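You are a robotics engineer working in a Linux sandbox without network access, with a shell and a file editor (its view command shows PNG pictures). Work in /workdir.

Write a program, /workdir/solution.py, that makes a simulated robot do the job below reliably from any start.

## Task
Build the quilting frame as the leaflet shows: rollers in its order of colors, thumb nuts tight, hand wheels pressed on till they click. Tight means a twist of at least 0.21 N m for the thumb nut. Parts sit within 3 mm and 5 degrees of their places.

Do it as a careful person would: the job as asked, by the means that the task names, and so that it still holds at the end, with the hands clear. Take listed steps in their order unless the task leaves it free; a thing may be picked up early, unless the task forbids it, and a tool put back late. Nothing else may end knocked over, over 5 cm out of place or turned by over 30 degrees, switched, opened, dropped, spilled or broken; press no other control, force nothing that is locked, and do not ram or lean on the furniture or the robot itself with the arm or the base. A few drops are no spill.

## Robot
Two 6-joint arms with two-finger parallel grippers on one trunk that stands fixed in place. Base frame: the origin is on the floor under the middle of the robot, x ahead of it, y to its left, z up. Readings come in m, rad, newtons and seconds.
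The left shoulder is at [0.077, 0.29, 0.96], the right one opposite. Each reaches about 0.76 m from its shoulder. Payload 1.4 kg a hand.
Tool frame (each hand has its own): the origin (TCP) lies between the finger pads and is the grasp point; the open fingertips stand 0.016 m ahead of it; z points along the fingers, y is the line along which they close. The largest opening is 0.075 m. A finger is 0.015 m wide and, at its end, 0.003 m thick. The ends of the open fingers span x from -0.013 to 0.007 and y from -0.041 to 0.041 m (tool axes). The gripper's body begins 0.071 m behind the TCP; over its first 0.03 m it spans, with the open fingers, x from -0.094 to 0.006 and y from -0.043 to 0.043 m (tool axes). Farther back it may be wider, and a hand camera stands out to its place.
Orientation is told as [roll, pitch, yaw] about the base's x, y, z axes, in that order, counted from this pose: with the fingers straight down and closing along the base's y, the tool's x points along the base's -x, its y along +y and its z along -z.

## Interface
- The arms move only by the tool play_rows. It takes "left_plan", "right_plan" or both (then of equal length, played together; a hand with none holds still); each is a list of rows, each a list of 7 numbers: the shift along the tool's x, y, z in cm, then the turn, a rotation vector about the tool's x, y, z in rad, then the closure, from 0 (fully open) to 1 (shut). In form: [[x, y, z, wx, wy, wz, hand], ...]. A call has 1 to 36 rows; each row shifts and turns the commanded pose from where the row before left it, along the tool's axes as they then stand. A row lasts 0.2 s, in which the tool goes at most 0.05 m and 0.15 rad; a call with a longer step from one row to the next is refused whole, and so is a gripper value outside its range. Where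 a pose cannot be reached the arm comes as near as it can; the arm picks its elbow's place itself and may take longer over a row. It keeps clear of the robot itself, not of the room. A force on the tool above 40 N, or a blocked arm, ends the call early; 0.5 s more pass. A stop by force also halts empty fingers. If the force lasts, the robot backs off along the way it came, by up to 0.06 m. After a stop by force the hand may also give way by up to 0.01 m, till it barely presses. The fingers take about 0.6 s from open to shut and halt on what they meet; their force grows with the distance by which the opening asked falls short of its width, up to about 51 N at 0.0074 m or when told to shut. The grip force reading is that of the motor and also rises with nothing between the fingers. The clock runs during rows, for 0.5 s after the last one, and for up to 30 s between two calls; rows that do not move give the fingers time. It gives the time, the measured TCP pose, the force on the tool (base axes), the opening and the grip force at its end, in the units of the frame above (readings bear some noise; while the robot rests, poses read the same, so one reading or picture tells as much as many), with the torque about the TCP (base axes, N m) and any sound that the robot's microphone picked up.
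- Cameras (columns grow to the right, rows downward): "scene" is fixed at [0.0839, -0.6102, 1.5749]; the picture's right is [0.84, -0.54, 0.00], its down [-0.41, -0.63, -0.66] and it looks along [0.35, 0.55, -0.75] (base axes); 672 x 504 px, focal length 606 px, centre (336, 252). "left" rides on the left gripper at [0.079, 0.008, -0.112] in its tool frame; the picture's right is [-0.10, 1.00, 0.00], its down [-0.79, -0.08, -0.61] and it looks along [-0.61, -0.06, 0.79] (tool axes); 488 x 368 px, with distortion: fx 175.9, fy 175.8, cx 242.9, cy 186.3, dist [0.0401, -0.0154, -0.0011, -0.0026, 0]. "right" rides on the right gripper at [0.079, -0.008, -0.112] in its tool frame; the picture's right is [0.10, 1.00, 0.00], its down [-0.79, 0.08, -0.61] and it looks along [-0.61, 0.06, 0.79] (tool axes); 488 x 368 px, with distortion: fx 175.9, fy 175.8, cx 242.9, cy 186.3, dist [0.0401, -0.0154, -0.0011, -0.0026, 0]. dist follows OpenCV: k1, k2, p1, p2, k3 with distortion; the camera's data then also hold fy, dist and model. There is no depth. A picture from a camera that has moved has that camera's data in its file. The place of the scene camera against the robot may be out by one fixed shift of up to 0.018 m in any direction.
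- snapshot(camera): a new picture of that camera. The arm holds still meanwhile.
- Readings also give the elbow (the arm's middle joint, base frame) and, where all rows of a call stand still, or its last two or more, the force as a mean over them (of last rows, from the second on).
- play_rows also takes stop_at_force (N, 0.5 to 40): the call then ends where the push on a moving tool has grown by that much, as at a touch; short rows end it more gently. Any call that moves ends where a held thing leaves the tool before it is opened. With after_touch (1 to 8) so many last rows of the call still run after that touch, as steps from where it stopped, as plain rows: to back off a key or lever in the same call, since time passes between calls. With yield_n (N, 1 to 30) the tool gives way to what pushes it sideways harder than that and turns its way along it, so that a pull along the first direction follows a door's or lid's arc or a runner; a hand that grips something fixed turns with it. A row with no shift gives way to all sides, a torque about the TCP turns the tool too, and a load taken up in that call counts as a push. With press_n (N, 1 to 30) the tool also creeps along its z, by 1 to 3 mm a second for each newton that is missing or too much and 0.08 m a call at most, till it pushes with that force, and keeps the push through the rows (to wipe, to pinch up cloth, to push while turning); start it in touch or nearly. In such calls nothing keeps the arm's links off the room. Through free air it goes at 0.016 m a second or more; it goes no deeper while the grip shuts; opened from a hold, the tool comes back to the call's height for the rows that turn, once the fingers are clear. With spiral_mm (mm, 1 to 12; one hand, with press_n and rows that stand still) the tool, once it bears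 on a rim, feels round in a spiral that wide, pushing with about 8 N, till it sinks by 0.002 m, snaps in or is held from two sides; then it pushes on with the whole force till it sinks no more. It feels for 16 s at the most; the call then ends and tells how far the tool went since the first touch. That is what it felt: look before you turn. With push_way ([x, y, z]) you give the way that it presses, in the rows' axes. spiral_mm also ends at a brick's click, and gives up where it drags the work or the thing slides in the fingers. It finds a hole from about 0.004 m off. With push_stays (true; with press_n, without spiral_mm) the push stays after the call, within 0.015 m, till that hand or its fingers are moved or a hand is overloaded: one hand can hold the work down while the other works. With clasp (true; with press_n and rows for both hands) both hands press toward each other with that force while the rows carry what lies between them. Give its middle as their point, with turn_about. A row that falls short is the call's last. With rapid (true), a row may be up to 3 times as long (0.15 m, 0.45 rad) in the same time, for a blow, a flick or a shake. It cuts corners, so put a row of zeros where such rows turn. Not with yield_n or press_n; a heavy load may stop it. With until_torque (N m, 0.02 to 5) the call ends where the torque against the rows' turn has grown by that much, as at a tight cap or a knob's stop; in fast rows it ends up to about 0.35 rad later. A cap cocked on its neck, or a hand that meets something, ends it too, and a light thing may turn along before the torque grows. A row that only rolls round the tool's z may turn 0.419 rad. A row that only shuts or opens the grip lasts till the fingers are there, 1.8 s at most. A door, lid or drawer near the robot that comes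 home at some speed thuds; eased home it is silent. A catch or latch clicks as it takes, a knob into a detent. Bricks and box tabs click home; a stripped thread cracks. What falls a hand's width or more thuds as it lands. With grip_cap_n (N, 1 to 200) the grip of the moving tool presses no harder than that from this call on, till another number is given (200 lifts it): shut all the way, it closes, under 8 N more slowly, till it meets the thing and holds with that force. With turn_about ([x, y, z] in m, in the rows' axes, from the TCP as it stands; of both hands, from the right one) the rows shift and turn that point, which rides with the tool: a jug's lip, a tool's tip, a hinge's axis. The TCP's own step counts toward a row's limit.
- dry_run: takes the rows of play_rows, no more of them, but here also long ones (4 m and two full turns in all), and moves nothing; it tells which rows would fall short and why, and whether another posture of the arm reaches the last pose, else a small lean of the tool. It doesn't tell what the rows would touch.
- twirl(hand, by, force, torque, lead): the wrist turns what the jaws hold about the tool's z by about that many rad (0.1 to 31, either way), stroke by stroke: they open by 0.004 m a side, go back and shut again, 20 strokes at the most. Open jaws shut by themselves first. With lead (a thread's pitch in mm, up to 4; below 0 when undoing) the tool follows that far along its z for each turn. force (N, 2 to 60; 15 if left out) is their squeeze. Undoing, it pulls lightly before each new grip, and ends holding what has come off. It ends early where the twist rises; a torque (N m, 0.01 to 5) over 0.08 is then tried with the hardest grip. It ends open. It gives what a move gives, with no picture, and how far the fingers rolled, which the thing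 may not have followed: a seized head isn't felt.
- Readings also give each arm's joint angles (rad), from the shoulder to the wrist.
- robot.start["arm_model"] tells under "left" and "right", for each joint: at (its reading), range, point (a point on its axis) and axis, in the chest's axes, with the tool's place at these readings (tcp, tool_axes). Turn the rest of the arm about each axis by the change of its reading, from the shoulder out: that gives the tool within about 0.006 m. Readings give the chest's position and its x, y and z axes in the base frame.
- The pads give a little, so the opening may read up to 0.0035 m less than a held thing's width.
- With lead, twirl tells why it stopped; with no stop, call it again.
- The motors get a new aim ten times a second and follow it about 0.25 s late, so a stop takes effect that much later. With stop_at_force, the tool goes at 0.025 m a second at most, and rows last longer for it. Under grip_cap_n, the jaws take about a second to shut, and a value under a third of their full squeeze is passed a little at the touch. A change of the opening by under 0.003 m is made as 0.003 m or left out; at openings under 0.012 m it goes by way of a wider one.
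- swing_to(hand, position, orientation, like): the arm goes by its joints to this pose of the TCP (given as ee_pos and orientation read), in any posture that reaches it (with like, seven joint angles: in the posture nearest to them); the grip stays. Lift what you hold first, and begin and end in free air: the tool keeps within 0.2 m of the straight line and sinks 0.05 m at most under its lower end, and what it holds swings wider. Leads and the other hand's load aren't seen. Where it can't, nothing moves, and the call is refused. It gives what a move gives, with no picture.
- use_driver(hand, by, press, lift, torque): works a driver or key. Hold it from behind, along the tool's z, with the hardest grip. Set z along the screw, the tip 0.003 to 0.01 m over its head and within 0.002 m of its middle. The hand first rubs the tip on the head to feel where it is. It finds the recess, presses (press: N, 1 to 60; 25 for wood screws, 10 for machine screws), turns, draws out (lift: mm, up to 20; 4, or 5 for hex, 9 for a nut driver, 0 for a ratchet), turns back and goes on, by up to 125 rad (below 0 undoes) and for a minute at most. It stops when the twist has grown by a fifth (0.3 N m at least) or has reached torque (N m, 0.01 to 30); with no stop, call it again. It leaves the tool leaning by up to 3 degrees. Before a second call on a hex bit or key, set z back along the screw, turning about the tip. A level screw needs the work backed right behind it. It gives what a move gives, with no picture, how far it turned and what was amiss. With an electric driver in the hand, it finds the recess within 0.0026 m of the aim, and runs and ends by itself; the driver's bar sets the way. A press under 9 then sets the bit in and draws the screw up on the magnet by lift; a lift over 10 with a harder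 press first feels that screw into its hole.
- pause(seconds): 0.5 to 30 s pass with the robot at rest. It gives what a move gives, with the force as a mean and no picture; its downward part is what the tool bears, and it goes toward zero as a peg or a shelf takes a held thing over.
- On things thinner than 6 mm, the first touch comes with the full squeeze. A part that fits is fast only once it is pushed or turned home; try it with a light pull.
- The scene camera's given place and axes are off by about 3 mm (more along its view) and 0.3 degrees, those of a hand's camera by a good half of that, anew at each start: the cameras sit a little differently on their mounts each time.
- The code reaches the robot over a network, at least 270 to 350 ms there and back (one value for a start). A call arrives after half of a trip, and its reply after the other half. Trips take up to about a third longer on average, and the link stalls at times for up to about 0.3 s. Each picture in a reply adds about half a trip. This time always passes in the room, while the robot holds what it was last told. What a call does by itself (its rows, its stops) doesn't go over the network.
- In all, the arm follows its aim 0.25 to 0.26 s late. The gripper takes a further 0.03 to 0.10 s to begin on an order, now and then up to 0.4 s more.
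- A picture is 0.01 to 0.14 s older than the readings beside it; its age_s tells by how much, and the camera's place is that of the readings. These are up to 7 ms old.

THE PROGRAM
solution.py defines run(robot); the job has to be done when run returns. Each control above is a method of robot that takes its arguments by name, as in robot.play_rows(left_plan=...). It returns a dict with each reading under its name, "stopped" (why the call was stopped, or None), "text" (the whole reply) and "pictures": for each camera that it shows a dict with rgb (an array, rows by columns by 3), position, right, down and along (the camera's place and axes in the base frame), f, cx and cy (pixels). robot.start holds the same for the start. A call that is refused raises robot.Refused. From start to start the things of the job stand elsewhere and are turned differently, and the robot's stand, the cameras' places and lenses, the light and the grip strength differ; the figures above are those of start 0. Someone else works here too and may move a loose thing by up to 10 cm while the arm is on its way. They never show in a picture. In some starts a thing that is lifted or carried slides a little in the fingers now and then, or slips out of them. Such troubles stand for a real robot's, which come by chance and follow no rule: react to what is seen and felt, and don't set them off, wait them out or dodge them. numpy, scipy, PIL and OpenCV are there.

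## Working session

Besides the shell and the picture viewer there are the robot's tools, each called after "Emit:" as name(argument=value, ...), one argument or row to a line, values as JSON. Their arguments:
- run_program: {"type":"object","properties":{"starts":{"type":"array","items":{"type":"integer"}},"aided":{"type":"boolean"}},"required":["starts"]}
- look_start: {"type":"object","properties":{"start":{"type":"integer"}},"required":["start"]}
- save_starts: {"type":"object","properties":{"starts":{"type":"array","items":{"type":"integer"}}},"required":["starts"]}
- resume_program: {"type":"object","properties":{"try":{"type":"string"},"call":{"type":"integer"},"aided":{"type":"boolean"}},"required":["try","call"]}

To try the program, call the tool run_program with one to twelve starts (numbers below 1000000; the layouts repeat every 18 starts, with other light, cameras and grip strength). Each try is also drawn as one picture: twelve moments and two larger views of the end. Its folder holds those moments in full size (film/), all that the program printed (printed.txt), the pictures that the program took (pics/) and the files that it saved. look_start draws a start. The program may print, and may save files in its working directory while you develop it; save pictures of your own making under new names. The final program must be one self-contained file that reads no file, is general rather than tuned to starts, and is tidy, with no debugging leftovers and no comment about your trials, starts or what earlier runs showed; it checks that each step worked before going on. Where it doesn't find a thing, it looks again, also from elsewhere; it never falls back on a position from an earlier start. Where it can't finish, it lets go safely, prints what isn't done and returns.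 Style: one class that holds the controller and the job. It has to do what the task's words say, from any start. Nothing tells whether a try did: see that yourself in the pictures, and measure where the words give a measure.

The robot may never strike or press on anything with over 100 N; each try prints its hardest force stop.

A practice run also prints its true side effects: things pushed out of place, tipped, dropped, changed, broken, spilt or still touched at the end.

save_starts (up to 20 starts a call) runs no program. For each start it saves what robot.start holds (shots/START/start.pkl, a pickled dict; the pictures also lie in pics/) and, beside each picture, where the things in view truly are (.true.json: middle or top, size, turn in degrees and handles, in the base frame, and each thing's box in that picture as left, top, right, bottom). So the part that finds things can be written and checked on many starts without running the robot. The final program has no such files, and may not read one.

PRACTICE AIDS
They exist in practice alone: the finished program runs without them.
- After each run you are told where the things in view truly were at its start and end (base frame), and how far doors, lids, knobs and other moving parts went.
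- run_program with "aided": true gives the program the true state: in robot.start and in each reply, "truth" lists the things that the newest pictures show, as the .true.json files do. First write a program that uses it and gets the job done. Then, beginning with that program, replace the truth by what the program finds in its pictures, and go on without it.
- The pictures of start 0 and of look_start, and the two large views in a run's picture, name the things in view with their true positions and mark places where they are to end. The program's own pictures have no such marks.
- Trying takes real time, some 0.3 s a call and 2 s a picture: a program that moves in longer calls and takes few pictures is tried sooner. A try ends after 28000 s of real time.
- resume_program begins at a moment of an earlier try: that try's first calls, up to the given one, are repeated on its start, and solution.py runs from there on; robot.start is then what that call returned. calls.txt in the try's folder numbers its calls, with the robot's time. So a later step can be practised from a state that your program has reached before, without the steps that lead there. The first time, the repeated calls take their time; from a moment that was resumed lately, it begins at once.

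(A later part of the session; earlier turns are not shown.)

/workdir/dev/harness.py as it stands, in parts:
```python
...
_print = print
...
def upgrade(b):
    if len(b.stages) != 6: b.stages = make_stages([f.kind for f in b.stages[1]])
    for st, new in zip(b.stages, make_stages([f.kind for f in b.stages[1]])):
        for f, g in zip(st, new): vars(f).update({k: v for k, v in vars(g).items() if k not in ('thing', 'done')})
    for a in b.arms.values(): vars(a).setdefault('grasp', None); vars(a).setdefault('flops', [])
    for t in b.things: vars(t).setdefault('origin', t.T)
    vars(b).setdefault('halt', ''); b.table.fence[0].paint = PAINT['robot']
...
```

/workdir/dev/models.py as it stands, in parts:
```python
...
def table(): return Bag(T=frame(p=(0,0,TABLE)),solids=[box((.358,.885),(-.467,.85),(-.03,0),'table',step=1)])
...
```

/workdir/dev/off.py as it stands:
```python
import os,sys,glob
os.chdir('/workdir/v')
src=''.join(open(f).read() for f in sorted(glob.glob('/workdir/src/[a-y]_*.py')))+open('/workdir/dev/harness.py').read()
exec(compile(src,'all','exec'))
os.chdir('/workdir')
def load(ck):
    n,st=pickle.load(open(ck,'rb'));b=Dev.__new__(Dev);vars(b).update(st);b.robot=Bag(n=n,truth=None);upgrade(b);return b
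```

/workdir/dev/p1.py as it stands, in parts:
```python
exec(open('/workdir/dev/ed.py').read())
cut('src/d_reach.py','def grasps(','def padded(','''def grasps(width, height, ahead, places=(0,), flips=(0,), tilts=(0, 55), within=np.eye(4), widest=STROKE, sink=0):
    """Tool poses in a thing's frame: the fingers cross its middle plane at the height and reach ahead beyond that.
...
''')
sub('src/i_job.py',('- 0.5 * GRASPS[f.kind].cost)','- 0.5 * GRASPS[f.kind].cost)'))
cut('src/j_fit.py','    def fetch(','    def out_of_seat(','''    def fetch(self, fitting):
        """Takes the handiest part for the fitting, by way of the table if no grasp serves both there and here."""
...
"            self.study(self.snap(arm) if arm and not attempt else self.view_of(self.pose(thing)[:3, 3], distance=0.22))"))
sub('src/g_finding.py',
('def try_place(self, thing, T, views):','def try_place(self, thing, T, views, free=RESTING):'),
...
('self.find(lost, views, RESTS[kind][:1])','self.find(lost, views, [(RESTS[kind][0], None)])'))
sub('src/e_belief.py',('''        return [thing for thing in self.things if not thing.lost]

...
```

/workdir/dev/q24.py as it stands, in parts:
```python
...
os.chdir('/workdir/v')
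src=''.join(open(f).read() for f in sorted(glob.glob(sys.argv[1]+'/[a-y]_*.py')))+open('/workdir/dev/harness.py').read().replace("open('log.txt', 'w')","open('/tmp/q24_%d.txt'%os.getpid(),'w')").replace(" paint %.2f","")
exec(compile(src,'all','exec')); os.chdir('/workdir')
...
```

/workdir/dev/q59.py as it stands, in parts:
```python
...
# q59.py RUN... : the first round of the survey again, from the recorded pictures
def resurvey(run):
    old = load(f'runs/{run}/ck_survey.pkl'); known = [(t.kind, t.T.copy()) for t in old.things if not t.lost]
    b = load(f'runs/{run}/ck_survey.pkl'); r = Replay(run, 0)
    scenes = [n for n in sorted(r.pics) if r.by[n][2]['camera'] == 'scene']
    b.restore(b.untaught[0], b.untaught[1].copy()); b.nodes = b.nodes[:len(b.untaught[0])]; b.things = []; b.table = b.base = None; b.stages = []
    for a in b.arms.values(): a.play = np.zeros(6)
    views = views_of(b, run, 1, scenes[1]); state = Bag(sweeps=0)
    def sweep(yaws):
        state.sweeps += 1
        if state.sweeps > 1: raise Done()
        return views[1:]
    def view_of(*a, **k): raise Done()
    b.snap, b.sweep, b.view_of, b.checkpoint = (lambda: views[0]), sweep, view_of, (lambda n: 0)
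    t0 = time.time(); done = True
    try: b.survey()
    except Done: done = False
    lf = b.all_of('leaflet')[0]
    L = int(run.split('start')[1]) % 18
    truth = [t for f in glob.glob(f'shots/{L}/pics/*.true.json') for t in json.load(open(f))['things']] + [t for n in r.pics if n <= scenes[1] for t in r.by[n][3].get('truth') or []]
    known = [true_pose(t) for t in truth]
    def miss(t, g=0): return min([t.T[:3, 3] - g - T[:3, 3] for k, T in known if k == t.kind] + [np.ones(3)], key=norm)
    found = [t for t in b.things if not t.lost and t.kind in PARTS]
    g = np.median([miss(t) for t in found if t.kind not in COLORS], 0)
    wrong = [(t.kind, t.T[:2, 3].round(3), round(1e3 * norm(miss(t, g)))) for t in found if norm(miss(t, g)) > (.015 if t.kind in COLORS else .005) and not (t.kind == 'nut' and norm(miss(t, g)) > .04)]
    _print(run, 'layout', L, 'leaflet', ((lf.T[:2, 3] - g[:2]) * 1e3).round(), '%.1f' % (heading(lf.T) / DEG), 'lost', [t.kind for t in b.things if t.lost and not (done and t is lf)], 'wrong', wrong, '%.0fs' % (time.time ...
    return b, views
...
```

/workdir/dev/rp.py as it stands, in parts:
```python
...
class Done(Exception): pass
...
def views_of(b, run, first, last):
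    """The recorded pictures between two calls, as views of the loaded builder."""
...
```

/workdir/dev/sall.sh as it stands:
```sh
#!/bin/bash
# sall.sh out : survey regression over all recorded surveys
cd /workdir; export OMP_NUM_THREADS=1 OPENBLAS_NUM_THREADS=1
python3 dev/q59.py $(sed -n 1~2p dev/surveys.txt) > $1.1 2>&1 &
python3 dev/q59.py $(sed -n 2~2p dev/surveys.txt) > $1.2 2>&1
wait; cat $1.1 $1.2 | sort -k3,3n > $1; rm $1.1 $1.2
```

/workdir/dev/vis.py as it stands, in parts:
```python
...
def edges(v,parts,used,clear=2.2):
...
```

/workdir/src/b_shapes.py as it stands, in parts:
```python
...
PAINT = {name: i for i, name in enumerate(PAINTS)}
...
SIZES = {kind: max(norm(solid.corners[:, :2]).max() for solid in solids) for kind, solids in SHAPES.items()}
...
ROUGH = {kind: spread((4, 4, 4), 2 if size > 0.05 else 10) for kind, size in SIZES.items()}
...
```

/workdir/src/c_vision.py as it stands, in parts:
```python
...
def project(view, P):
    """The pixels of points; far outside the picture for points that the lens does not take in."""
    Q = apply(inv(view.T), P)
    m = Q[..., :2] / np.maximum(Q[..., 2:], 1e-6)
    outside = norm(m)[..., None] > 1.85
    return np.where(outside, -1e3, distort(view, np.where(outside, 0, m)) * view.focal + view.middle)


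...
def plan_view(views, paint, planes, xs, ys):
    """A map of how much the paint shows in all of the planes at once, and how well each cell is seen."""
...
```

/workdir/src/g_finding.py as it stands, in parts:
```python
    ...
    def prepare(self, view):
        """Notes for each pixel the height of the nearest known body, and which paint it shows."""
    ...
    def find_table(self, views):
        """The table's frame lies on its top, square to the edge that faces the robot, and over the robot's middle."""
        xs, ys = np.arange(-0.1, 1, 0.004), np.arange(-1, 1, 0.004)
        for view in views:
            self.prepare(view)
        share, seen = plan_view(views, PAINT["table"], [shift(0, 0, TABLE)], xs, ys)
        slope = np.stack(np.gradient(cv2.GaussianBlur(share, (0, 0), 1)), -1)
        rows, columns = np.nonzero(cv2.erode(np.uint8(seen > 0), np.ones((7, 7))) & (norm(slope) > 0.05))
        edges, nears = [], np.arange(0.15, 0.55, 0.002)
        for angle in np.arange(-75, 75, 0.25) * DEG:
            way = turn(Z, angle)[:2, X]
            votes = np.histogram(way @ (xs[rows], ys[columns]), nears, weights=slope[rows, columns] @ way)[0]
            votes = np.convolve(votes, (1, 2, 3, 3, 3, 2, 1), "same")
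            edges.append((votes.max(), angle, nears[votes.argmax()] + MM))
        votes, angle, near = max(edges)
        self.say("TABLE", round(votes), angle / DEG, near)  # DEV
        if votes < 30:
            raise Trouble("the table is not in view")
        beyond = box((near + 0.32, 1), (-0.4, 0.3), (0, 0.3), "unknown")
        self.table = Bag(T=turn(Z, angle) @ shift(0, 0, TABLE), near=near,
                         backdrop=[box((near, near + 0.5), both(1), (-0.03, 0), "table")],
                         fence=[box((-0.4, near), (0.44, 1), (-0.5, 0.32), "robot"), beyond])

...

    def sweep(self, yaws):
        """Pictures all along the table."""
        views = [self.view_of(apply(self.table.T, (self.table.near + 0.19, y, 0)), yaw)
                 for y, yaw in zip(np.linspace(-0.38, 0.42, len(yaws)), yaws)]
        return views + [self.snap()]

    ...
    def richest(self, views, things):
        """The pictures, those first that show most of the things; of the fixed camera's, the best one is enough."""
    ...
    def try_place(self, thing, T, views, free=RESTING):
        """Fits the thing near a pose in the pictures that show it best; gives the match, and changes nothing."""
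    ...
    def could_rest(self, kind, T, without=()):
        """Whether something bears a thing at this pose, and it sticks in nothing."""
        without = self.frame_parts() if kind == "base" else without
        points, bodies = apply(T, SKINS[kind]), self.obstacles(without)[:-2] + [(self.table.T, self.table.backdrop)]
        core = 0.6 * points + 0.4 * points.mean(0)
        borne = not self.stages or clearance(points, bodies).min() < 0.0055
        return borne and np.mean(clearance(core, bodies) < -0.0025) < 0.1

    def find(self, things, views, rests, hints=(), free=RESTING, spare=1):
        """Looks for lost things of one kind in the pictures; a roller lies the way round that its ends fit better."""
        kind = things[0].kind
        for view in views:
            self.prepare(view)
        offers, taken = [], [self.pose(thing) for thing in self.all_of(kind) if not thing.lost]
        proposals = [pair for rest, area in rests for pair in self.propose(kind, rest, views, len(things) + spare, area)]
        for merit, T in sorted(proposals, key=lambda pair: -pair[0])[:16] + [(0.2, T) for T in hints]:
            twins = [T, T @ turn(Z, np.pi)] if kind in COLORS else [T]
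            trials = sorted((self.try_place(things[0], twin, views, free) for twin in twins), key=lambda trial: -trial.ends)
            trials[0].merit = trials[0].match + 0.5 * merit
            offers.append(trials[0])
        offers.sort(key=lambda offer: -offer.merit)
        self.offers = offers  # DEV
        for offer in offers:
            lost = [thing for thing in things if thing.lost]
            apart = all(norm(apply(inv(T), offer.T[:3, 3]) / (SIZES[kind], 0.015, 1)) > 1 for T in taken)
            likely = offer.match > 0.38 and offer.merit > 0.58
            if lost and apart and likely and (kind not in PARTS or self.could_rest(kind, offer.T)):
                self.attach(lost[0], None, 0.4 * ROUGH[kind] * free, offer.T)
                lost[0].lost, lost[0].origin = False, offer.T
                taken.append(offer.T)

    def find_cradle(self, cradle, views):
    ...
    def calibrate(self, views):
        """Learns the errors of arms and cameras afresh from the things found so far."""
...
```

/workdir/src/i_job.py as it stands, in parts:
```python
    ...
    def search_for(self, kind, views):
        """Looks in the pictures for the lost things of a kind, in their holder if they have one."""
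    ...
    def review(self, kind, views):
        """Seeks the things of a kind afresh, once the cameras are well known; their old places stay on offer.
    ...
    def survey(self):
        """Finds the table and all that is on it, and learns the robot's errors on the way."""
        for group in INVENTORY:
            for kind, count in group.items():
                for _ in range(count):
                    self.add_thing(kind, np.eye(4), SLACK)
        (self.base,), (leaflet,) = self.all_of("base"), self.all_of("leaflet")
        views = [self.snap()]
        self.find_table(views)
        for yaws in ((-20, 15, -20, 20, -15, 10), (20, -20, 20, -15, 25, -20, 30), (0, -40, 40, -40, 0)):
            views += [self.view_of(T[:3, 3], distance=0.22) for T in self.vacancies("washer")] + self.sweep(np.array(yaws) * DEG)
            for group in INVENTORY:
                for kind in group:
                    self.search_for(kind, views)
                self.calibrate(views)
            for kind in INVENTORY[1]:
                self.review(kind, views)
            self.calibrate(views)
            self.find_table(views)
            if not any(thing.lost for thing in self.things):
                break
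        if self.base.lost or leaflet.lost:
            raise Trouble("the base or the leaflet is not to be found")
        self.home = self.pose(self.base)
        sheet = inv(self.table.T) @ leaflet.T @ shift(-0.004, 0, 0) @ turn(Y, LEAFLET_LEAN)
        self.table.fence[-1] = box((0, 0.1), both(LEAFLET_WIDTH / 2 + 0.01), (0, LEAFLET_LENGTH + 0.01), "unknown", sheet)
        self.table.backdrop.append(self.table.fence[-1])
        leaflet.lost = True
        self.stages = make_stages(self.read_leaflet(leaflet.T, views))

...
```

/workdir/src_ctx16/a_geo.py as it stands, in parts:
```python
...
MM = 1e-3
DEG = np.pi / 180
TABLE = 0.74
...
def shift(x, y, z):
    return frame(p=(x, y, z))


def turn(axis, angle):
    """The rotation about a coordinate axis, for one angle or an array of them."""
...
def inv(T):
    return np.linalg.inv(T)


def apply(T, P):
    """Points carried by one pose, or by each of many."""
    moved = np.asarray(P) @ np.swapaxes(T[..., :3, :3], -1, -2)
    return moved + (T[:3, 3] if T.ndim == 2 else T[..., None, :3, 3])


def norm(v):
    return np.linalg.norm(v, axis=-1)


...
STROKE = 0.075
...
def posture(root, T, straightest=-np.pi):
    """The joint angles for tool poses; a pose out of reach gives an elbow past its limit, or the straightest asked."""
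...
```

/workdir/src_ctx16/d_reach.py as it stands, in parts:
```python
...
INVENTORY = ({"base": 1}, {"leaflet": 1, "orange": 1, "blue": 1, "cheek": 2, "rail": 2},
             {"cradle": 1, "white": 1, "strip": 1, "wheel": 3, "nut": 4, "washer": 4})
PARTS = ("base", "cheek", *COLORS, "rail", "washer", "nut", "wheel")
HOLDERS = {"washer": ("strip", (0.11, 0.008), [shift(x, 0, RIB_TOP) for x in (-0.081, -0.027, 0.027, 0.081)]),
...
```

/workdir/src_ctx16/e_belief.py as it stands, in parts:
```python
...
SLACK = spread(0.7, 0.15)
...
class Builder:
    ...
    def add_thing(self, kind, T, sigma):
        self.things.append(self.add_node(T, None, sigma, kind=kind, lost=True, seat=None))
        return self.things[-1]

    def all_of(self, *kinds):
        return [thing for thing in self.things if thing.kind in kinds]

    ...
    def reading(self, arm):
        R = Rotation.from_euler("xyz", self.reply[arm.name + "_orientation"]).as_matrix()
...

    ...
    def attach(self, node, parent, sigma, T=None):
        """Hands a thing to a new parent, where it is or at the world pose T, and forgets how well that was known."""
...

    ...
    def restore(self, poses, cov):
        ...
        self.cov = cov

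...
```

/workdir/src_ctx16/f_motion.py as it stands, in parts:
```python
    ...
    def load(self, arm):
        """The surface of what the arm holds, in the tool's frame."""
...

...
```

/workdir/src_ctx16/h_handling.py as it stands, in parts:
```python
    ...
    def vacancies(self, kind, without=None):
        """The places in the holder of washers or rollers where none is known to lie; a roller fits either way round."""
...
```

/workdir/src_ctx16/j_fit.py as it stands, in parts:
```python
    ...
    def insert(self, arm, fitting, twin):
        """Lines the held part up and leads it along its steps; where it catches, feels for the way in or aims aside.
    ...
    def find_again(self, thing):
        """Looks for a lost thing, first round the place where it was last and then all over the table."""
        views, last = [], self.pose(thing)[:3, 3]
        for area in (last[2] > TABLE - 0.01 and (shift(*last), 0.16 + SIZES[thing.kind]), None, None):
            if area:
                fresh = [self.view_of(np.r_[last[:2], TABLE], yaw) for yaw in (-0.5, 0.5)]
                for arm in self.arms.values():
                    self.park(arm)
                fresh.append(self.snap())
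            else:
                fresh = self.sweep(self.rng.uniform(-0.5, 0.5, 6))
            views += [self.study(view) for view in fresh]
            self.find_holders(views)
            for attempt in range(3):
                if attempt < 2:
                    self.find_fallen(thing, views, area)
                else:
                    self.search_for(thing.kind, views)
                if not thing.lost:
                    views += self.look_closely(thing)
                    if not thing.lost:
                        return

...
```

```bash
cd /workdir && export OMP_NUM_THREADS=1; python3 dev/q59.py 028_start62; grep -E "TABLE|look" v/log.txt | cut -c1-200 | head -30; grep TABLE runs/028_start62/log.txt; grep -h -m1 TABLE runs/0{29,30,32,34}_*/log.txt | awk '{printf "%s/%s/%.3f ", $5,$6,$7}'; f=$(ls runs/028_start62/pics/*scene.png | head -1); cp $f v/a.png
```

```text
028_start62 layout 8 leaflet [689. -66.] -1.1 lost ['strip', 'washer', 'washer', 'washer', 'washer'] wrong [('rail', array([ 0.504, -0.35 ]), 46), ('rail', array([ 0.465, -0.309]), 18)] 37s
[16 t=36 w=1] TABLE 146 1.0 0.4930000000000003
[16 t=36 w=4] look 11 left jump [-6.44  -4.31  -0.227  0.914 -2.067  0.005] ba8/433
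[16 t=36 w=5] look 8 right jump [ 5.9    7.562 -3.557 -2.11   0.083 -1.19 ] ba8/405
[16 t=36 w=5] look 13 left jump [-0.914  1.609  0.214  0.066 -0.195  0.033] ba7/220
[16 t=36 w=5] look 6 right jump [ 1.048  2.179 -0.215 -0.03   0.268 -0.147] ba8/221
[16 t=36 w=5] look 1 scene jump [0. 0. 0. 0. 0. 0.] ba3/193
[16 t=36 w=5] look 4 right jump [ 2.018 -1.252  0.31  -0.086 -0.072 -0.367] ba6/122
[16 t=36 w=5] look 15 left jump [0. 0. 0. 0. 0. 0.] ba5/18
[16 t=36 w=12] look 8 right jump [ 1.692  7.019 -3.799 -2.111  0.027 -1.648] ba8/398 le4/210 or5/124 bl8/119 ch8/173 ch7/164 ra8/81 ra8/86
[16 t=36 w=12] look 11 left jump [-6.377 -9.59   0.631  1.08  -2.146 -0.348] ba8/428 le2/154 or9/128 bl8/134 ch5/65 ch8/105 ra5/26
[16 t=36 w=12] look 6 right jump [ 1.026  1.332 -0.812  0.07   0.26   0.011] ba8/248 le4/133 or5/87 bl5/54 ch6/157 ch8/179 ra8/102 ra7/53
[16 t=36 w=13] look 1 scene jump [  2.35   -7.439 -11.541  -0.206  -0.301   0.007] ba3/191 le6/380 or8/52 ch7/74 ch4/77 ra6/70 ra7/72
[16 t=36 w=13] look 13 left jump [ 0.322  2.707 -0.18  -0.064 -0.095  0.077] ba7/217 le3/209 or9/136 bl8/143 ch7/44 ch6/72 ra4/4
[16 t=36 w=13] look 4 right jump [ 3.053 -3.528 -0.646  0.303  0.057 -0.142] ba5/112 le5/231 ch8/164 ch7/146 ra6/75 ra7/81
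[16 t=36 w=13] look 15 left jump [ 0.727 -0.632 -1.828 -0.396  0.387  0.05 ] ba4/17 le5/177 or9/97 bl9/119
[16 t=36 w=21] look 8 right jump [ 1.778  7.279 -3.528 -2.166  0.098 -1.677] ba8/397 le4/210 or5/96 bl8/72 ch8/173 ch7/166 ra8/84 ra8/87 cr8/88 wh7/69 wh9/17 wh9/17 wh9/8 nu9/10 nu8/18 nu9/24
[16 t=36 w=22] look 11 left jump [ -6.67  -10.068   0.773   1.096  -2.109  -0.31 ] ba8/427 le2/156 or9/107 bl9/117 ch5/65 ch8/109 ra5/23 cr6/81 wh6/130 wh8/37 wh6/22 wh8/42 nu6/18 nu6/15
[16 t=36 w=22] look 6 right jump [ 1.022  1.026 -0.869  0.069  0.197  0.039] ba8/236 le4/133 or6/80 bl5/49 ch6/157 ch9/180 ra9/102 ra7/52 cr6/49 wh9/59 wh9/12 wh9/15 wh7/8 nu9/36 nu8/25 nu9/21
[16 t=36 w=23] look 13 left jump [ 0.305  3.246 -1.269 -0.195 -0.126  0.082] ba7/212 le3/209 or9/108 bl9/114 ch7/45 ch6/74 ra7/3 cr8/195 wh7/114 wh7/27 wh7/21 wh5/23 nu7/12 nu6/13
[16 t=36 w=23] look 1 scene jump [  3.488  -5.886 -12.19   -0.267  -0.353  -0.038] ba3/190 le6/381 or9/47 ch7/73 ch4/77 ra6/69 ra7/72 cr7/28 wh8/10 nu6/14 nu9/9 nu9/15 nu1/14
[16 t=36 w=24] look 4 right jump [ 3.033 -4.304 -0.393  0.45   0.165 -0.207] ba5/111 le5/232 ch8/165 ch7/148 ra6/75 ra7/81 nu8/24 nu8/23 nu9/16 nu8/32
[16 t=36 w=24] look 15 left jump [-0.063 -0.536 -0.483 -0.187  0.275 -0.043] ba4/18 le5/176 or10/87 bl10/108 cr9/135 wh6/120 wh6/25 wh5/10 wh5/28
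[16 t=36 w=34] look 8 right jump [ 1.845  7.048 -3.582 -2.157  0.087 -1.66 ] ba8/397 le4/211 or5/97 bl8/73 ch8/170 ch7/168 ra8/87 ra8/85 cr8/88 wh7/70 wh9/16 wh9/17 wh9/7 nu9/10 nu8/17 nu9/23
[16 t=36 w=35] look 11 left jump [ -6.721 -10.131   0.733   1.093  -2.128  -0.287] ba8/428 le2/155 or9/107 bl9/117 ch5/65 ch9/108 ra6/27 cr6/79 wh6/129 wh8/37 wh7/23 wh7/42 nu6/18 nu6/15
[16 t=36 w=35] look 6 right jump [ 1.183  1.156 -0.896  0.075  0.222  0.033] ba8/234 le4/130 or6/80 bl5/49 ch6/157 ch8/177 ra8/105 ra7/51 cr6/51 wh9/60 wh9/12 wh9/15 wh8/9 nu8/36 nu8/24 nu9/21
[16 t=36 w=35] look 13 left jump [ 0.233  3.232 -1.221 -0.195 -0.135  0.086] ba7/213 le3/210 or9/109 bl9/115 ch7/42 ch6/73 ra7/3 cr8/196 wh7/114 wh7/27 wh8/21 wh5/24 nu7/13 nu6/13
[16 t=36 w=36] look 1 scene jump [  6.436  -0.908 -11.732  -0.31   -0.202  -0.035] ba3/190 le6/382 or9/47 ch7/73 ch4/77 ra6/68 ra7/72 cr7/28 wh8/10 nu6/14 nu9/9 nu9/15 nu2/14
[16 t=36 w=36] look 4 right jump [ 2.898 -4.342 -0.336  0.454  0.159 -0.236] ba5/111 le5/228 ch8/167 ch7/149 ra6/76 ra7/80 nu8/24 nu8/23 nu9/16 nu8/31
[16 t=36 w=37] look 15 left jump [-0.165 -0.463 -0.579 -0.21   0.279 -0.058] ba4/18 le5/175 or10/86 bl10/109 cr9/132 wh6/120 wh6/25 wh5/11 wh6/28
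[16 t=36 w=37] TABLE 177 -0.75 0.3610000000000002
289/-44.5/0.361 242/0.0/0.351 169/-0.75/0.353 116/0.0/0.363 134/0.0/0.363 155/0.0/0.347 354/-0.75/0.349 142/-0.5/0.357 364/-0.5/0.349 344/-0.5/0.365 137/0.0/0.367 136/-0.75/0.361 289/-44.5/0.361 251/0.0/0.359 129/0.0/0.363 134/0.0/0.363 155/0.0/0.347 308/0.0/0.355 364/-0.5/0.349 336/-0.5/0.365 136/-0.75/0.361 162/-0.25/0.361 127/0.0/0.359 305/-0.5/0.357 131/0.0/0.367 243/-0.75/0.357 150/0.0/0.359 159/0.0/0.355 285/-1.25/0.341 353/-0.5/0.353 177/-1.25/0.365 190/-46.0/0.357 137/-0.5/0.349 108/0.0/0.351 408/-0.5/0.361 205/-1.0/0.349 
```

View /workdir/v/a.png

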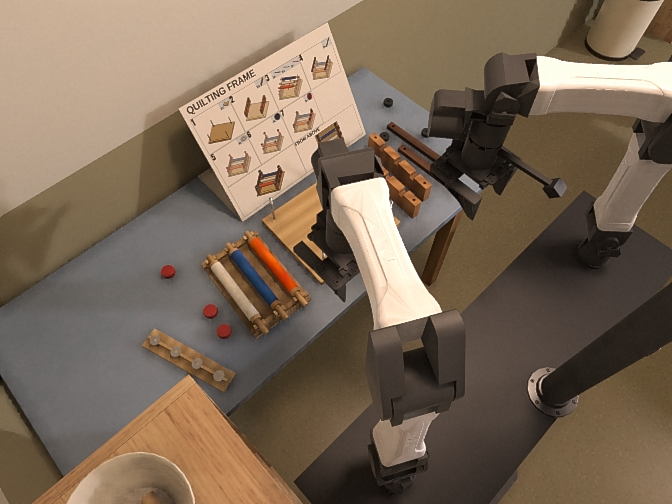

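```bash
cd /workdir && python3 - <<'E'
import sys; sys.path.insert(0,'dev'); from ed import *
sub('src/g_finding.py', ('''        edges, nears = [], np.arange(0.15, 0.55, 0.002)
''','''        edges, nears, top = [], np.arange(0.15, 0.55, 0.002), np.argwhere(share > 0.5)[::4].T
'''), ('''            votes = np.convolve(votes, (1, 2, 3, 3, 3, 2, 1), "same")
''','''            nearer = np.histogram(way @ (xs[top[0]], ys[top[1]]), nears)[0].cumsum()
            votes = np.convolve(votes, (1, 2, 3, 3, 3, 2, 1), "same") - 0.15 * nearer
'''))
sub('src/i_job.py', ('''                self.calibrate(views)
            for kind in INVENTORY[1]:
                self.review(kind, views)
            self.calibrate(views)
            self.find_table(views)
''','''                self.calibrate(views)
                self.find_table(views)
            for kind in INVENTORY[1]:
                self.review(kind, views)
            self.calibrate(views)
'''))
E
cat > dev/q62.py <<'E'
exec(open('/workdir/dev/rp.py').read())
# first table search of each recorded start
out = []
for run in open('dev/surveys_all.txt').read().split():
    b = load(f'runs/{run}/ck_survey.pkl')
    b.restore(b.untaught[0], b.untaught[1].copy()); b.nodes = b.nodes[:len(b.untaught[0])]; b.things = []; b.table = b.base = None; b.stages = []
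    rec = pickle.load(open(f'runs/{run}/rec.pkl', 'rb')); st = pickle.load(open(f'shots/{int(run.split("start")[1]) % 18}/start.pkl', 'rb'))
    b.reply = st
    for a in b.arms.values(): a.angles = posture(a.foot, b.reading(a)); a.play = np.zeros(6); a.opening = STROKE
    views = views_of(b, run, 1, 1); b.say = lambda *a: out.append((int(run.split("start")[1]) % 18, run.split("start")[1], '%d/%.2f/%.3f' % a[1:]))
    b.find_table(views)
_print(' '.join('%d:%s=%s' % o for o in sorted(out)))
E
OMP_NUM_THREADS=1 python3 dev/q62.py
```

```text
0:108=84/-20.25/0.183 0:54=357/0.00/0.363 0:72=112/-9.75/0.283 0:90=159/-0.50/0.357 1:109=97/0.00/0.367 1:37=91/0.00/0.359 1:55=89/-3.50/0.355 1:73=147/0.00/0.371 1:91=291/0.00/0.355 2:110=192/-0.50/0.357 2:56=287/0.00/0.363 2:74=125/-0.75/0.363 3:39=138/0.00/0.363 3:57=176/0.00/0.359 3:75=127/-1.00/0.371 3:93=351/-0.50/0.349 4:112=119/0.00/0.359 4:40=84/0.00/0.359 4:58=124/-0.75/0.363 4:76=251/-1.50/0.349 4:94=277/-0.50/0.365 5:113=101/0.00/0.355 5:41=224/0.00/0.351 5:59=176/-0.75/0.357 5:77=159/-0.50/0.365 5:95=91/0.00/0.367 6:114=276/-1.25/0.341 6:42=114/-12.25/0.255 6:60=160/-0.75/0.357 6:78=66/-20.25/0.169 6:96=130/-0.75/0.361 7:115=346/-0.50/0.353 7:43=134/0.00/0.359 7:61=281/0.00/0.347 7:79=156/-0.50/0.353 7:97=161/0.00/0.363 8:62=186/-0.50/0.355 8:80=85/-1.00/0.365 8:98=124/0.00/0.359 9:45=301/-0.50/0.357 9:63=423/0.00/0.351 9:81=319/-0.75/0.349 9:99=231/0.00/0.355 10:118=162/-1.25/0.365 10:64=177/-0.50/0.357 10:82=234/0.00/0.355 11:101=285/-44.50/0.361 11:119=176/-46.00/0.357 11:83=245/-44.75/0.359 12:102=233/0.00/0.359 12:66=242/0.00/0.359 12:84=245/0.00/0.351 13:121=136/-0.50/0.349 13:85=155/-0.75/0.353 14:122=84/0.00/0.351 14:86=97/0.00/0.363 15:51=211/0.00/0.355 15:87=135/0.00/0.363 16:124=396/-0.50/0.361 16:52=103/-9.25/0.289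 16:88=121/0.00/0.347 17:125=213/-0.50/0.347 17:53=287/0.00/0.359 17:89=336/-1.00/0.347
```

```bash
cd /workdir && cat > dev/q63.py <<'E'
exec(open('/workdir/dev/rp.py').read())
ims = []
for run in sys.argv[1:]:
    b = load(f'runs/{run}/ck_survey.pkl')
    b.restore(b.untaught[0], b.untaught[1].copy()); b.nodes = b.nodes[:len(b.untaught[0])]; b.things = []; b.table = b.base = None; b.stages = []
    b.reply = pickle.load(open(f'shots/{int(run.split("start")[1]) % 18}/start.pkl', 'rb'))
    for a in b.arms.values(): a.angles = posture(a.foot, b.reading(a)); a.play = np.zeros(6); a.opening = STROKE
    views = views_of(b, run, 1, 1); b.prepare(views[0])
    xs, ys = np.arange(-0.1, 1, 0.004), np.arange(-1, 1, 0.004)
    share, seen = plan_view(views, PAINT["table"], [shift(0, 0, TABLE)], xs, ys); im = np.dstack([share * 255] * 3); im[seen == 0] = (0, 0, 90)
    ims.append(np.hstack([cv2.resize(views[0].rgb[..., ::-1], (367, 275)), im[::-1, ::-1]]))
cv2.imwrite('v/a.png', np.uint8(np.vstack([np.hstack(ims[i:i + 2]) for i in range(0, len(ims), 2)])))
E
python3 dev/q63.py 032_start108 029_start72 029_start78 027_start52 028_start62 034_start122
```

```text
(no output)
```

View /workdir/v/a.png

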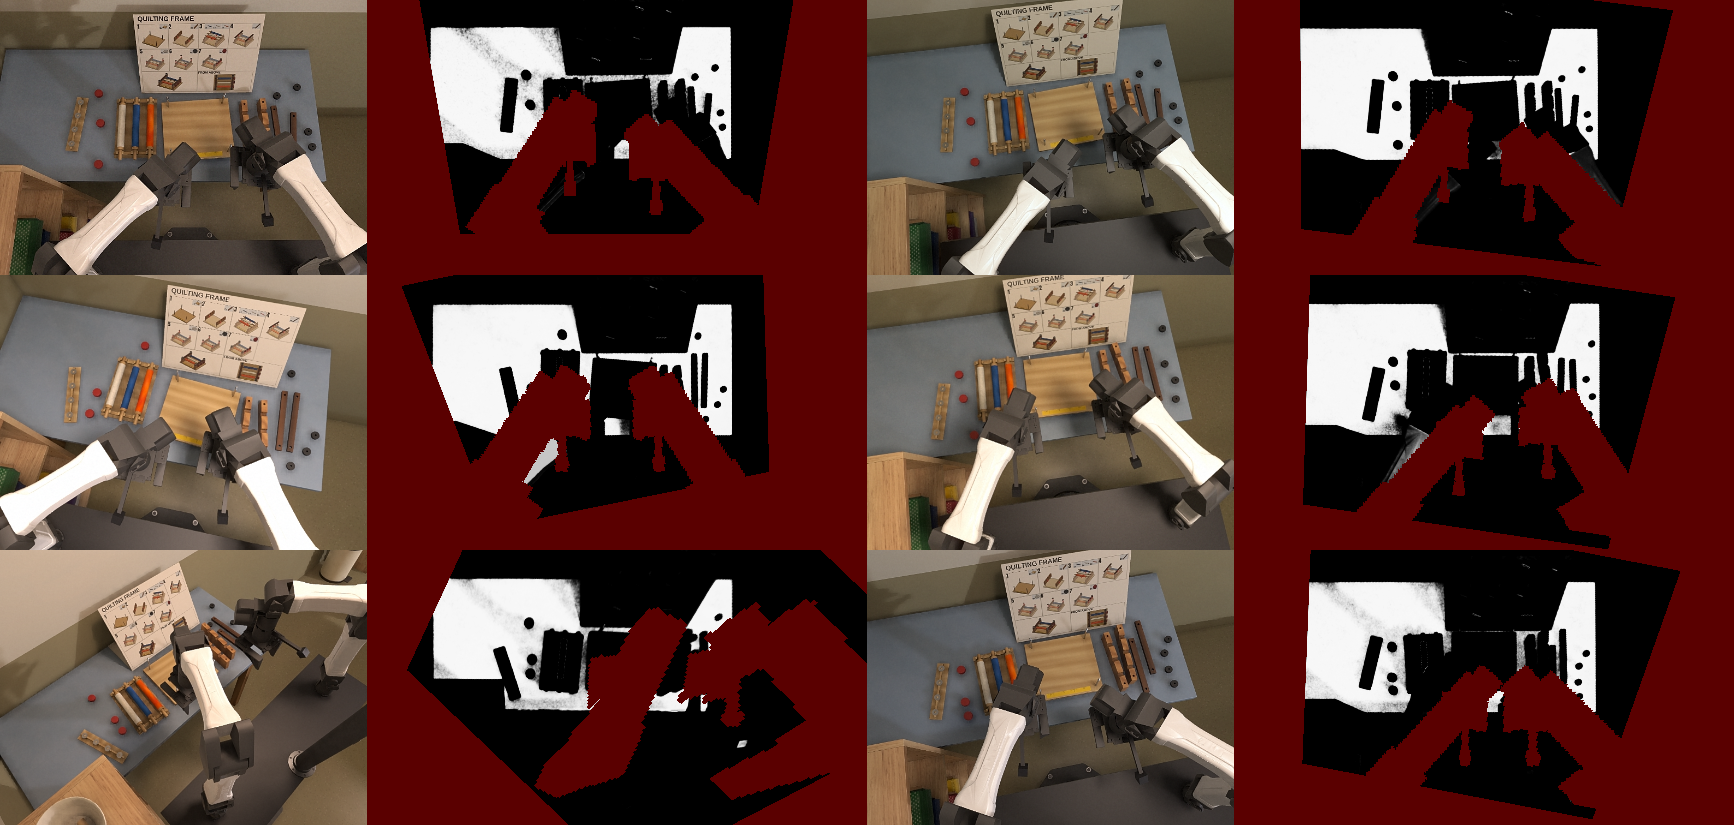

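```bash
cd /workdir && python3 - <<'E'
import sys; sys.path.insert(0,'dev'); from ed import *
s=open('src/g_finding.py').read()
a=s.index("        edges, nears, top = "); b=s.index("        votes, angle, near = max(edges)")
s=s[:a]+'''        edges, depths, top = [], np.arange(0.15, 1, 0.002), np.argwhere(share > 0.5)[::4].T
        for angle in np.arange(-75, 75, 0.25) * DEG:
            way = turn(Z, angle)[:2, X]
            rising = np.histogram(way @ (xs[rows], ys[columns]), depths, weights=slope[rows, columns] @ way)[0]
            rising = np.convolve(rising, (1, 2, 3, 3, 3, 2, 1), "same")
            foremost = rising - 0.15 * np.histogram(way @ (xs[top[0]], ys[top[1]]), depths)[0].cumsum()
            edges.append((foremost.max() - rising.min(), angle, depths[foremost.argmax()] + MM))
'''+s[b:]
s=s.replace('''square to the edge that faces the robot, and over the robot's middle."""''','''square to its near and far edges, and over the robot's middle."""''')
open('src/g_finding.py','w').write(s)
E
OMP_NUM_THREADS=1 python3 dev/q62.py
```

```text
0:108=354/0.25/0.365 0:54=546/0.00/0.363 0:72=417/0.00/0.359 0:90=480/0.00/0.355 1:109=335/0.00/0.367 1:37=352/0.50/0.361 1:55=363/0.00/0.355 1:73=469/0.00/0.371 1:91=535/0.50/0.355 2:110=487/0.00/0.355 2:56=529/0.00/0.363 2:74=397/0.00/0.363 3:39=433/0.00/0.363 3:57=483/0.00/0.359 3:75=432/0.00/0.371 3:93=526/0.00/0.351 4:112=364/0.00/0.359 4:40=386/0.00/0.359 4:58=411/0.00/0.363 4:76=453/0.00/0.355 4:94=533/-0.25/0.363 5:113=379/0.50/0.357 5:41=505/0.00/0.351 5:59=364/-0.50/0.357 5:77=360/0.00/0.363 5:95=379/0.00/0.367 6:114=448/0.00/0.347 6:42=407/0.00/0.363 6:60=353/0.00/0.355 6:78=375/0.00/0.359 6:96=448/0.00/0.363 7:115=607/0.00/0.355 7:43=361/0.00/0.359 7:61=558/0.00/0.347 7:79=445/0.25/0.349 7:97=365/0.00/0.363 8:62=421/0.00/0.359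 8:80=382/0.00/0.363 8:98=393/0.00/0.359 9:45=544/-0.25/0.357 9:63=584/0.00/0.351 9:81=550/0.00/0.351 9:99=460/0.00/0.355 10:118=445/0.00/0.359 10:64=470/-0.25/0.355 10:82=484/0.25/0.353 11:101=497/-44.50/0.361 11:119=311/-45.00/0.363 11:83=380/-44.75/0.359 12:102=422/0.00/0.359 12:66=486/0.00/0.359 12:84=499/0.50/0.347 13:121=475/0.00/0.351 13:85=337/0.00/0.359 14:122=355/0.00/0.351 14:86=425/0.00/0.363 15:51=518/0.25/0.353 15:87=465/0.00/0.363 16:124=567/-0.50/0.361 16:52=411/0.00/0.359 16:88=429/0.00/0.347 17:125=500/0.00/0.347 17:53=470/0.00/0.359 17:89=596/0.00/0.351
```

```bash
cd /workdir && cp dev/surveys_all.txt dev/surveys.txt; dev/sall.sh v/s3.txt; cut -c1-200 v/s3.txt | sed -E 's/^0[0-9]+_start//; s/array//g; s/layout //; s/leaflet //; s/lost \[\] //; s/wrong \[\] //'
```

```text
Still running in the background as job /tmp/bash_jobs.1000/1e950b978fbc (pid 17315).
```

```bash
cd /workdir && cat /tmp/bash_jobs.1000/1e950b978fbc/stdout
```

```text
54 0 [692. -18.] 0.5 lost ['wheel'] 40s
72 0 [692. -19.] 0.9 36s
90 0 [693. -18.] 0.8 38s
108 0 [693. -18.] 0.8 wrong [('wheel', ([0.418, 0.327]), 7)] 39s
37 1 [692. -79.] -1.2 35s
55 1 [686. -78.] -0.8 40s
73 1 [687. -78.] -0.7 37s
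91 1 [690. -78.] -0.9 32s
109 1 [686. -77.] -0.7 35s
56 2 [688. -75.] 0.1 lost ['wheel'] 38s
74 2 [685. -76.] 0.0 35s
110 2 [684. -77.] -0.3 wrong [('cheek', ([ 0.556, -0.25 ]), 5), ('rail', ([ 0.537, -0.37 ]), 7), ('rail', ([ 0.592, -0.32 ]), 6), ('nut', ([ 0.532, 
39 3 [686. -75.] 0.1 36s
57 3 [690. -75.] -0.0 lost ['wheel'] 41s
75 3 [690. -77.] -0.4 lost ['nut'] 39s
93 3 [688. -74.] 0.1 41s
40 4 [686. -75.] 0.3 37s
58 4 [690. -77.] -0.4 40s
76 4 [688. -75.] 0.0 lost ['cheek'] 39s
94 4 [686. -76.] -0.1 lost ['wheel'] 40s
112 4 [686. -75.] 0.3 lost ['wheel'] 34s
41 5 [693. -54.] 0.7 43s
59 5 [692. -53.] 0.6 lost ['washer'] 43s
77 5 [692. -54.] 0.8 41s
95 5 [698. -55.] 0.7 43s
113 5 [692. -54.] 0.8 31s
42 6 [686. -75.] 0.3 40s
60 6 [686. -75.] 0.3 41s
78 6 [687. -74.] 0.3 lost ['nut'] 42s
96 6 [685. -84.] 0.4 lost ['nut'] 42s
114 6 [688. -74.] 0.2 wrong [('washer', ([0.606, 0.459]), 6)] 29s
43 7 [686. -75.] 0.2 42s
61 7 [688. -75.] -0.2 lost ['wheel', 'washer'] 37s
79 7 [690. -76.] -0.0 lost ['wheel'] 41s
97 7 [690. -75.] 0.3 lost ['wheel'] 30s
115 7 [689. -75.] -0.1 lost ['wheel'] 29s
62 8 [688. -66.] -0.8 33s
80 8 [687. -67.] -1.0 40s
98 8 [688. -67.] -0.6 26s
45 9 [681. -90.] -0.0 39s
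63 9 [682. -89.] 0.2 32s
81 9 [682. -89.] 0.0 39s
99 9 [682. -89.] 0.1 35s
64 10 [687. -76.] -0.3 lost ['wheel'] 42s
82 10 [689. -75.] -0.0 lost ['washer'] 40s
118 10 [686. -76.] -0.4 lost ['wheel', 'washer'] 33s
83 11 [ 468. -513.] -45.8 wrong [('washer', ([0.608, 0.026]), 6)] 36s
101 11 [ 465. -509.] -45.7 39s
119 11 [ 467. -515.] -46.6 wrong [('washer', ([ 0.701, -0.052]), 8), ('washer', ([ 0.66 , -0.015]), 7), ('washer', ([ 0.74 , -0.094]), 6)] 31s
66 12 [692. -74.] 0.3 38s
84 12 [693. -73.] 0.4 43s
102 12 [691. -72.] 0.5 41s
85 13 [687. -75.] 0.3 42s
121 13 [686. -75.] 0.2 25s
86 14 [691. -75.] -0.1 lost ['nut'] 44s
122 14 [687. -74.] 0.7 24s
51 15 [688. -74.] 0.3 lost ['wheel'] wrong [('washer', ([0.563, 0.484]), 6), ('washer', ([0.478, 0.417]), 5), ('washer', ([0.52 , 0.451]), 5), ('washer', ([
87 15 [686. -74.] 0.4 41s
52 16 [686. -76.] 0.2 38s
88 16 [685. -76.] -0.0 lost ['wheel'] 38s
124 16 [688. -75.] -0.2 26s
53 17 [683. -76.] -0.4 wrong [('cheek', ([ 0.536, -0.196]), 6), ('cheek', ([ 0.566, -0.251]), 7), ('rail', ([ 0.532, -0.371]), 8), ('rail', ([ 0.544
89 17 [687. -75.] -0.0 39s
125 17 [688. -76.] -0.3 25s
```

```bash
cd /workdir && python3 - <<'E'
import sys; sys.path.insert(0,'dev'); from ed import *
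sub('src/g_finding.py', ('''        """Pictures all along the table."""
        views = [self.view_of(apply(self.table.T, (self.table.near + 0.19, y, 0)), yaw)
                 for y, yaw in zip(np.linspace(-0.38, 0.42, len(yaws)), yaws)]
''','''        """Close pictures of the places where lost things seemed to show, and then pictures all along the table."""
        views = [self.view_of(thing.hunch, distance=0.22) for thing in self.things if thing.lost and thing.hunch is not None]
        views += [self.view_of(apply(self.table.T, (self.table.near + 0.19, y, 0)), yaw)
                  for y, yaw in zip(np.linspace(-0.38, 0.42, len(yaws)), yaws)]
'''), ('''        for offer in offers:
            lost = [thing for thing in things if thing.lost]
            apart = all(norm(apply(inv(T), offer.T[:3, 3]) / (SIZES[kind], 0.015, 1)) > 1 for T in taken)
            likely = offer.match > 0.38 and offer.merit > 0.58
            if lost and apart and likely and (kind not in PARTS or self.could_rest(kind, offer.T)):
                self.attach(lost[0], None, 0.4 * ROUGH[kind] * free, offer.T)
                lost[0].lost, lost[0].origin = False, offer.T
                taken.append(offer.T)
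''','''        waiting = list(things)
        for offer in offers:
            apart = all(norm(apply(inv(T), offer.T[:3, 3]) / (SIZES[kind], 0.015, 1)) > 1 for T in taken)
            if waiting and apart and (kind not in PARTS or self.could_rest(kind, offer.T)):
                thing = waiting.pop(0)
                taken.append(offer.T)
                if offer.likely:
                    self.attach(thing, None, 0.4 * ROUGH[kind] * free, offer.T)
                    thing.lost, thing.origin, thing.hunch = False, offer.T, None
                else:
                    thing.hunch = offer.T[:3, 3]
'''), ('''            trials[0].merit = trials[0].match + 0.5 * merit
            offers.append(trials[0])
        offers.sort(key=lambda offer: -offer.merit)
''','''            match, merit = trials[0].match, trials[0].match + 0.5 * merit
            offers.append(Bag(T=trials[0].T, merit=merit, likely=match > 0.38 and merit > 0.58))
            offers[-1].match = match  # DEV
        offers.sort(key=lambda offer: (offer.likely, offer.merit), reverse=True)
'''))
sub('src/e_belief.py', ("kind=kind, lost=True, seat=None))", "kind=kind, lost=True, seat=None, hunch=None))"))
sub('dev/harness.py', ("vars(t).setdefault('origin', t.T)", "vars(t).setdefault('origin', t.T); vars(t).setdefault('hunch', None)"))
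s=open('dev/q59.py').read()
s=s.replace("""    views = views_of(b, run, 1, scenes[1]); state = Bag(sweeps=0)""","""    scenes = [n for n in scenes if n <= old.robot.n][:ROUNDS + 1]; views = views_of(b, run, 1, scenes[-1]); state = Bag(sweeps=0)""")
s=s.replace("""        if state.sweeps > 1: raise Done()
        return views[1:]
    def view_of(*a, **k): raise Done()
""","""        if state.sweeps > 1: _print('   hunches', [(t.kind, t.hunch.round(3)) for t in b.things if t.lost and t.hunch is not None])
        if state.sweeps >= len(scenes): raise Done()
        return [v for v in views if scenes[state.sweeps - 1] < v.n <= scenes[state.sweeps]]
    def view_of(*a, **k): return views[0]
""")
s=s.replace("def resurvey(run):","ROUNDS = 3\ndef resurvey(run):")
open('dev/q59.py','w').write(s)
E
grep -E "start(54|57|75|76|94|112|59|78|96|61|79|97|115|64|82|118|86|51|88|124)$" dev/surveys_all.txt > dev/surveys.txt; sed -i 's/| sort -k3,3n//' dev/sall.sh; dev/sall.sh v/s2.txt;  cut -c1-220 v/s2.txt | sed -E 's/^0[0-9]+_start//; s/array//g'
```

```text
Still running in the background as job /tmp/bash_jobs.1000/61097c8fa289 (pid 17672).
```

```bash
cd /workdir && cat /tmp/bash_jobs.1000/61097c8fa289/stdout
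```

```text
   hunches []
51 layout 15 leaflet [688. -74.] 0.3 lost ['wheel'] wrong [('washer', ([0.563, 0.484]), 6), ('washer', ([0.478, 0.417]), 5), ('washer', ([0.52 , 0.451]), 5), ('washer', ([0.606, 0.518]), 6)] 
   hunches [('wheel', ([0.432, 0.261, 0.74 ]))]
57 layout 3 leaflet [690. -75.] -0.0 lost ['wheel'] wrong [] 32s
   hunches [('washer', ([0.695, 0.421, 0.755]))]
   hunches [('washer', ([0.696, 0.42 , 0.755]))]
61 layout 7 leaflet [690. -75.] -0.1 lost [] wrong [] 137s
   hunches [('nut', ([0.863, 0.15 , 0.74 ]))]
75 layout 3 leaflet [690. -77.] -0.4 lost [] wrong [] 84s
   hunches [('nut', ([0.858, 0.156, 0.74 ]))]
78 layout 6 leaflet [687. -74.] 0.3 lost ['nut'] wrong [] 37s
   hunches [('washer', ([0.699, 0.416, 0.755]))]
82 layout 10 leaflet [689. -75.] -0.0 lost ['washer'] wrong [] 37s
   hunches [('wheel', ([0.411, 0.325, 0.74 ]))]
88 layout 16 leaflet [685. -76.] -0.0 lost ['wheel'] wrong [] 38s
   hunches [('nut', ([0.853, 0.152, 0.74 ]))]
96 layout 6 leaflet [687. -75.] 0.1 lost [] wrong [] 78s
   hunches [('wheel', ([0.419, 0.358, 0.74 ]))]
112 layout 4 leaflet [686. -75.] 0.3 lost ['wheel'] wrong [] 39s
   hunches [('wheel', ([0.434, 0.37 , 0.74 ])), ('washer', ([0.7  , 0.409, 0.755]))]
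118 layout 10 leaflet [686. -76.] -0.4 lost ['wheel', 'washer'] wrong [] 46s
   hunches []
54 layout 0 leaflet [692. -18.] 0.5 lost ['wheel'] wrong [] 24s
   hunches [('washer', ([0.684, 0.432, 0.755]))]
   hunches [('washer', ([0.681, 0.428, 0.755]))]
59 layout 5 leaflet [692. -54.] 0.6 lost ['washer'] wrong [] 75s
   hunches [('wheel', ([0.433, 0.373, 0.74 ]))]
64 layout 10 leaflet [687. -76.] -0.3 lost ['wheel'] wrong [] 35s
   hunches [('cheek', ([ 0.559, -0.187,  0.74 ]))]
76 layout 4 leaflet [689. -75.] 0.0 lost [] wrong [] 73s
   hunches []
79 layout 7 leaflet [690. -76.] -0.0 lost ['wheel'] wrong [] 39s
   hunches [('nut', ([0.848, 0.145, 0.74 ]))]
86 layout 14 leaflet [691. -75.] 0.1 lost [] wrong [] 81s
   hunches []
94 layout 4 leaflet [686. -76.] -0.1 lost [] wrong [] 76s
   hunches []
97 layout 7 leaflet [690. -75.] 0.3 lost ['wheel'] wrong [] 37s
   hunches []
115 layout 7 leaflet [690. -76.] -0.1 lost [] wrong [] 87s
124 layout 16 leaflet [688. -75.] -0.2 lost [] wrong [] 47s
```

```bash
cd /workdir && python3 - <<'E'
import sys; sys.path.insert(0,'dev'); from ed import *
sub('src/g_finding.py', ("def sweep(self, yaws):", "def sweep(self, depth, yaws):"), ("self.table.near + 0.19, y, 0)), yaw)", "self.table.near + depth, y, 0)), yaw * DEG)"))
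sub('src/i_job.py', ('''        for yaws in ((-20, 15, -20, 20, -15, 10), (20, -20, 20, -15, 25, -20, 30), (0, -40, 40, -40, 0)):
            views += [self.view_of(T[:3, 3], distance=0.22) for T in self.vacancies("washer")] + self.sweep(np.array(yaws) * DEG)
''','''        for depth, yaws in SWEEPS:
            views += [self.view_of(T[:3, 3], distance=0.22) for T in self.vacancies("washer")] + self.sweep(depth, yaws)
'''))
sub('src/d_reach.py', ('''PARTS = ("base",''','''SWEEPS = ((0.19, (-20, 15, -20, 20, -15, 10)), (0.12, (20, -20, 20, -15, 25, -20, 30)), (0.26, (0, -40, 40, -40, 0, 30)))
PARTS = ("base",'''))
sub('src/j_fit.py', ('''        for area in (last[2] > TABLE - 0.01 and (shift(*last), 0.16 + SIZES[thing.kind]), None, None):
            if area:
''','''        for depth in (None, 0.19, 0.12) if last[2] > TABLE - 0.01 else (0.19, 0.12, 0.26):
            area = None if depth else (shift(*last), 0.16 + SIZES[thing.kind])
            if area:
'''), ("self.sweep(self.rng.uniform(-0.5, 0.5, 6))", "self.sweep(depth, self.rng.uniform(-30, 30, 6))"))
s=open('dev/q59.py').read()
s=s.replace("def sweep(yaws)","def sweep(depth, yaws)")
open('dev/q59.py','w').write(s)
E
grep -n "sweep" dev/dry.py dev/harness.py; cat > dev/q64.py <<'E'
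__name__ = 'x'; exec(open('/workdir/dev/q59.py').read())
b, views = resurvey(sys.argv[1])
t = [t for t in b.all_of('washer') if t.lost] or b.all_of('washer')[-1:]; t = t[0]; t.lost = True
b.search_for('washer', views)
_print([(o.T[:3, 3].round(3), '%.2f %.2f' % (o.match, o.merit)) for o in b.offers])
T = b.vacancies('washer', t)[0]
for v in b.richest(views, [t] if not b.attach(t, None, SLACK, T) else [])[:6]:
    tr = b.try_place(t, T, [v]); _print(v.n, v.arm and v.arm.name, '%.2f %.0f' % (tr.match, tr.shown), tr.T[:3, 3], project(v, T[:3, 3]))
E
export OMP_NUM_THREADS=1; python3 dev/q64.py 028_start59 & python3 dev/q64.py 028_start61; wait; grep -E "lost|LEAFLET" runs/028_start59/log.txt | head -3
```

```text
   hunches [('washer', array([0.684, 0.432, 0.755]))]
   hunches [('washer', array([0.681, 0.428, 0.755]))]
028_start59 layout 5 leaflet [692. -54.] 0.6 lost ['washer'] wrong [] 97s
[(array([0.572, 0.417, 0.755]), '0.76 0.86'), (array([0.517, 0.41 , 0.755]), '0.71 0.81'), (array([0.571, 0.416, 0.755]), '0.53 0.72'), (array([0.681, 0.428, 0.755]), '0.34 0.63'), (array([0.679, 0.429, 0.755]), '0.47 0.57'), (array([0.624, 0.421, 0.755]), '0.44 0.54')]
13 left 0.40 15 [0.679 0.429 0.755] [354.52  136.178]
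30 left 0.38 15 [0.679 0.428 0.755] [338.305 152.856]
11 left 0.25 9 [0.68  0.427 0.755] [432.8   135.577]
15 left 0.32 10 [0.679 0.429 0.755] [222.408 167.529]
32 left 0.28 9 [0.68  0.431 0.755] [207.866 170.14 ]
8 right 0.35 8 [0.679 0.43  0.755] [405.101 218.216]
   hunches [('washer', array([0.695, 0.421, 0.755]))]
   hunches [('washer', array([0.696, 0.42 , 0.755]))]
028_start61 layout 7 leaflet [690. -75.] -0.1 lost [] wrong [] 170s
[(array([0.638, 0.415, 0.755]), '0.64 0.83'), (array([0.53 , 0.406, 0.755]), '0.64 0.74'), (array([0.639, 0.415, 0.755]), '0.64 0.74'), (array([0.693, 0.42 , 0.755]), '0.43 0.70'), (array([0.584, 0.41 , 0.755]), '0.50 0.60'), (array([0.692, 0.42 , 0.755]), '0.41 0.51')]
43 left 0.58 28 [0.692 0.42  0.755] [432.596  44.987]
13 left 0.25 16 [0.692 0.417 0.755] [355.099 160.688]
30 left 0.25 15 [0.693 0.419 0.755] [331.285 169.185]
15 left 0.30 10 [0.692 0.419 0.755] [217.44  176.939]
11 left 0.33 10 [0.692 0.419 0.755] [420.998 165.158]
45 left 0.26 8 [0.692 0.42  0.755] [230.777 178.899]
[33 t=102 w=215] LEAFLET (0.03659812723827441, ('orange', 'white', 'blue')) (0.4483809412388209, ('orange', 'blue', 'white'))
[33 t=102 w=215] lost ['leaflet']
[47 t=157 w=245] CHECKPOINT lost47
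```

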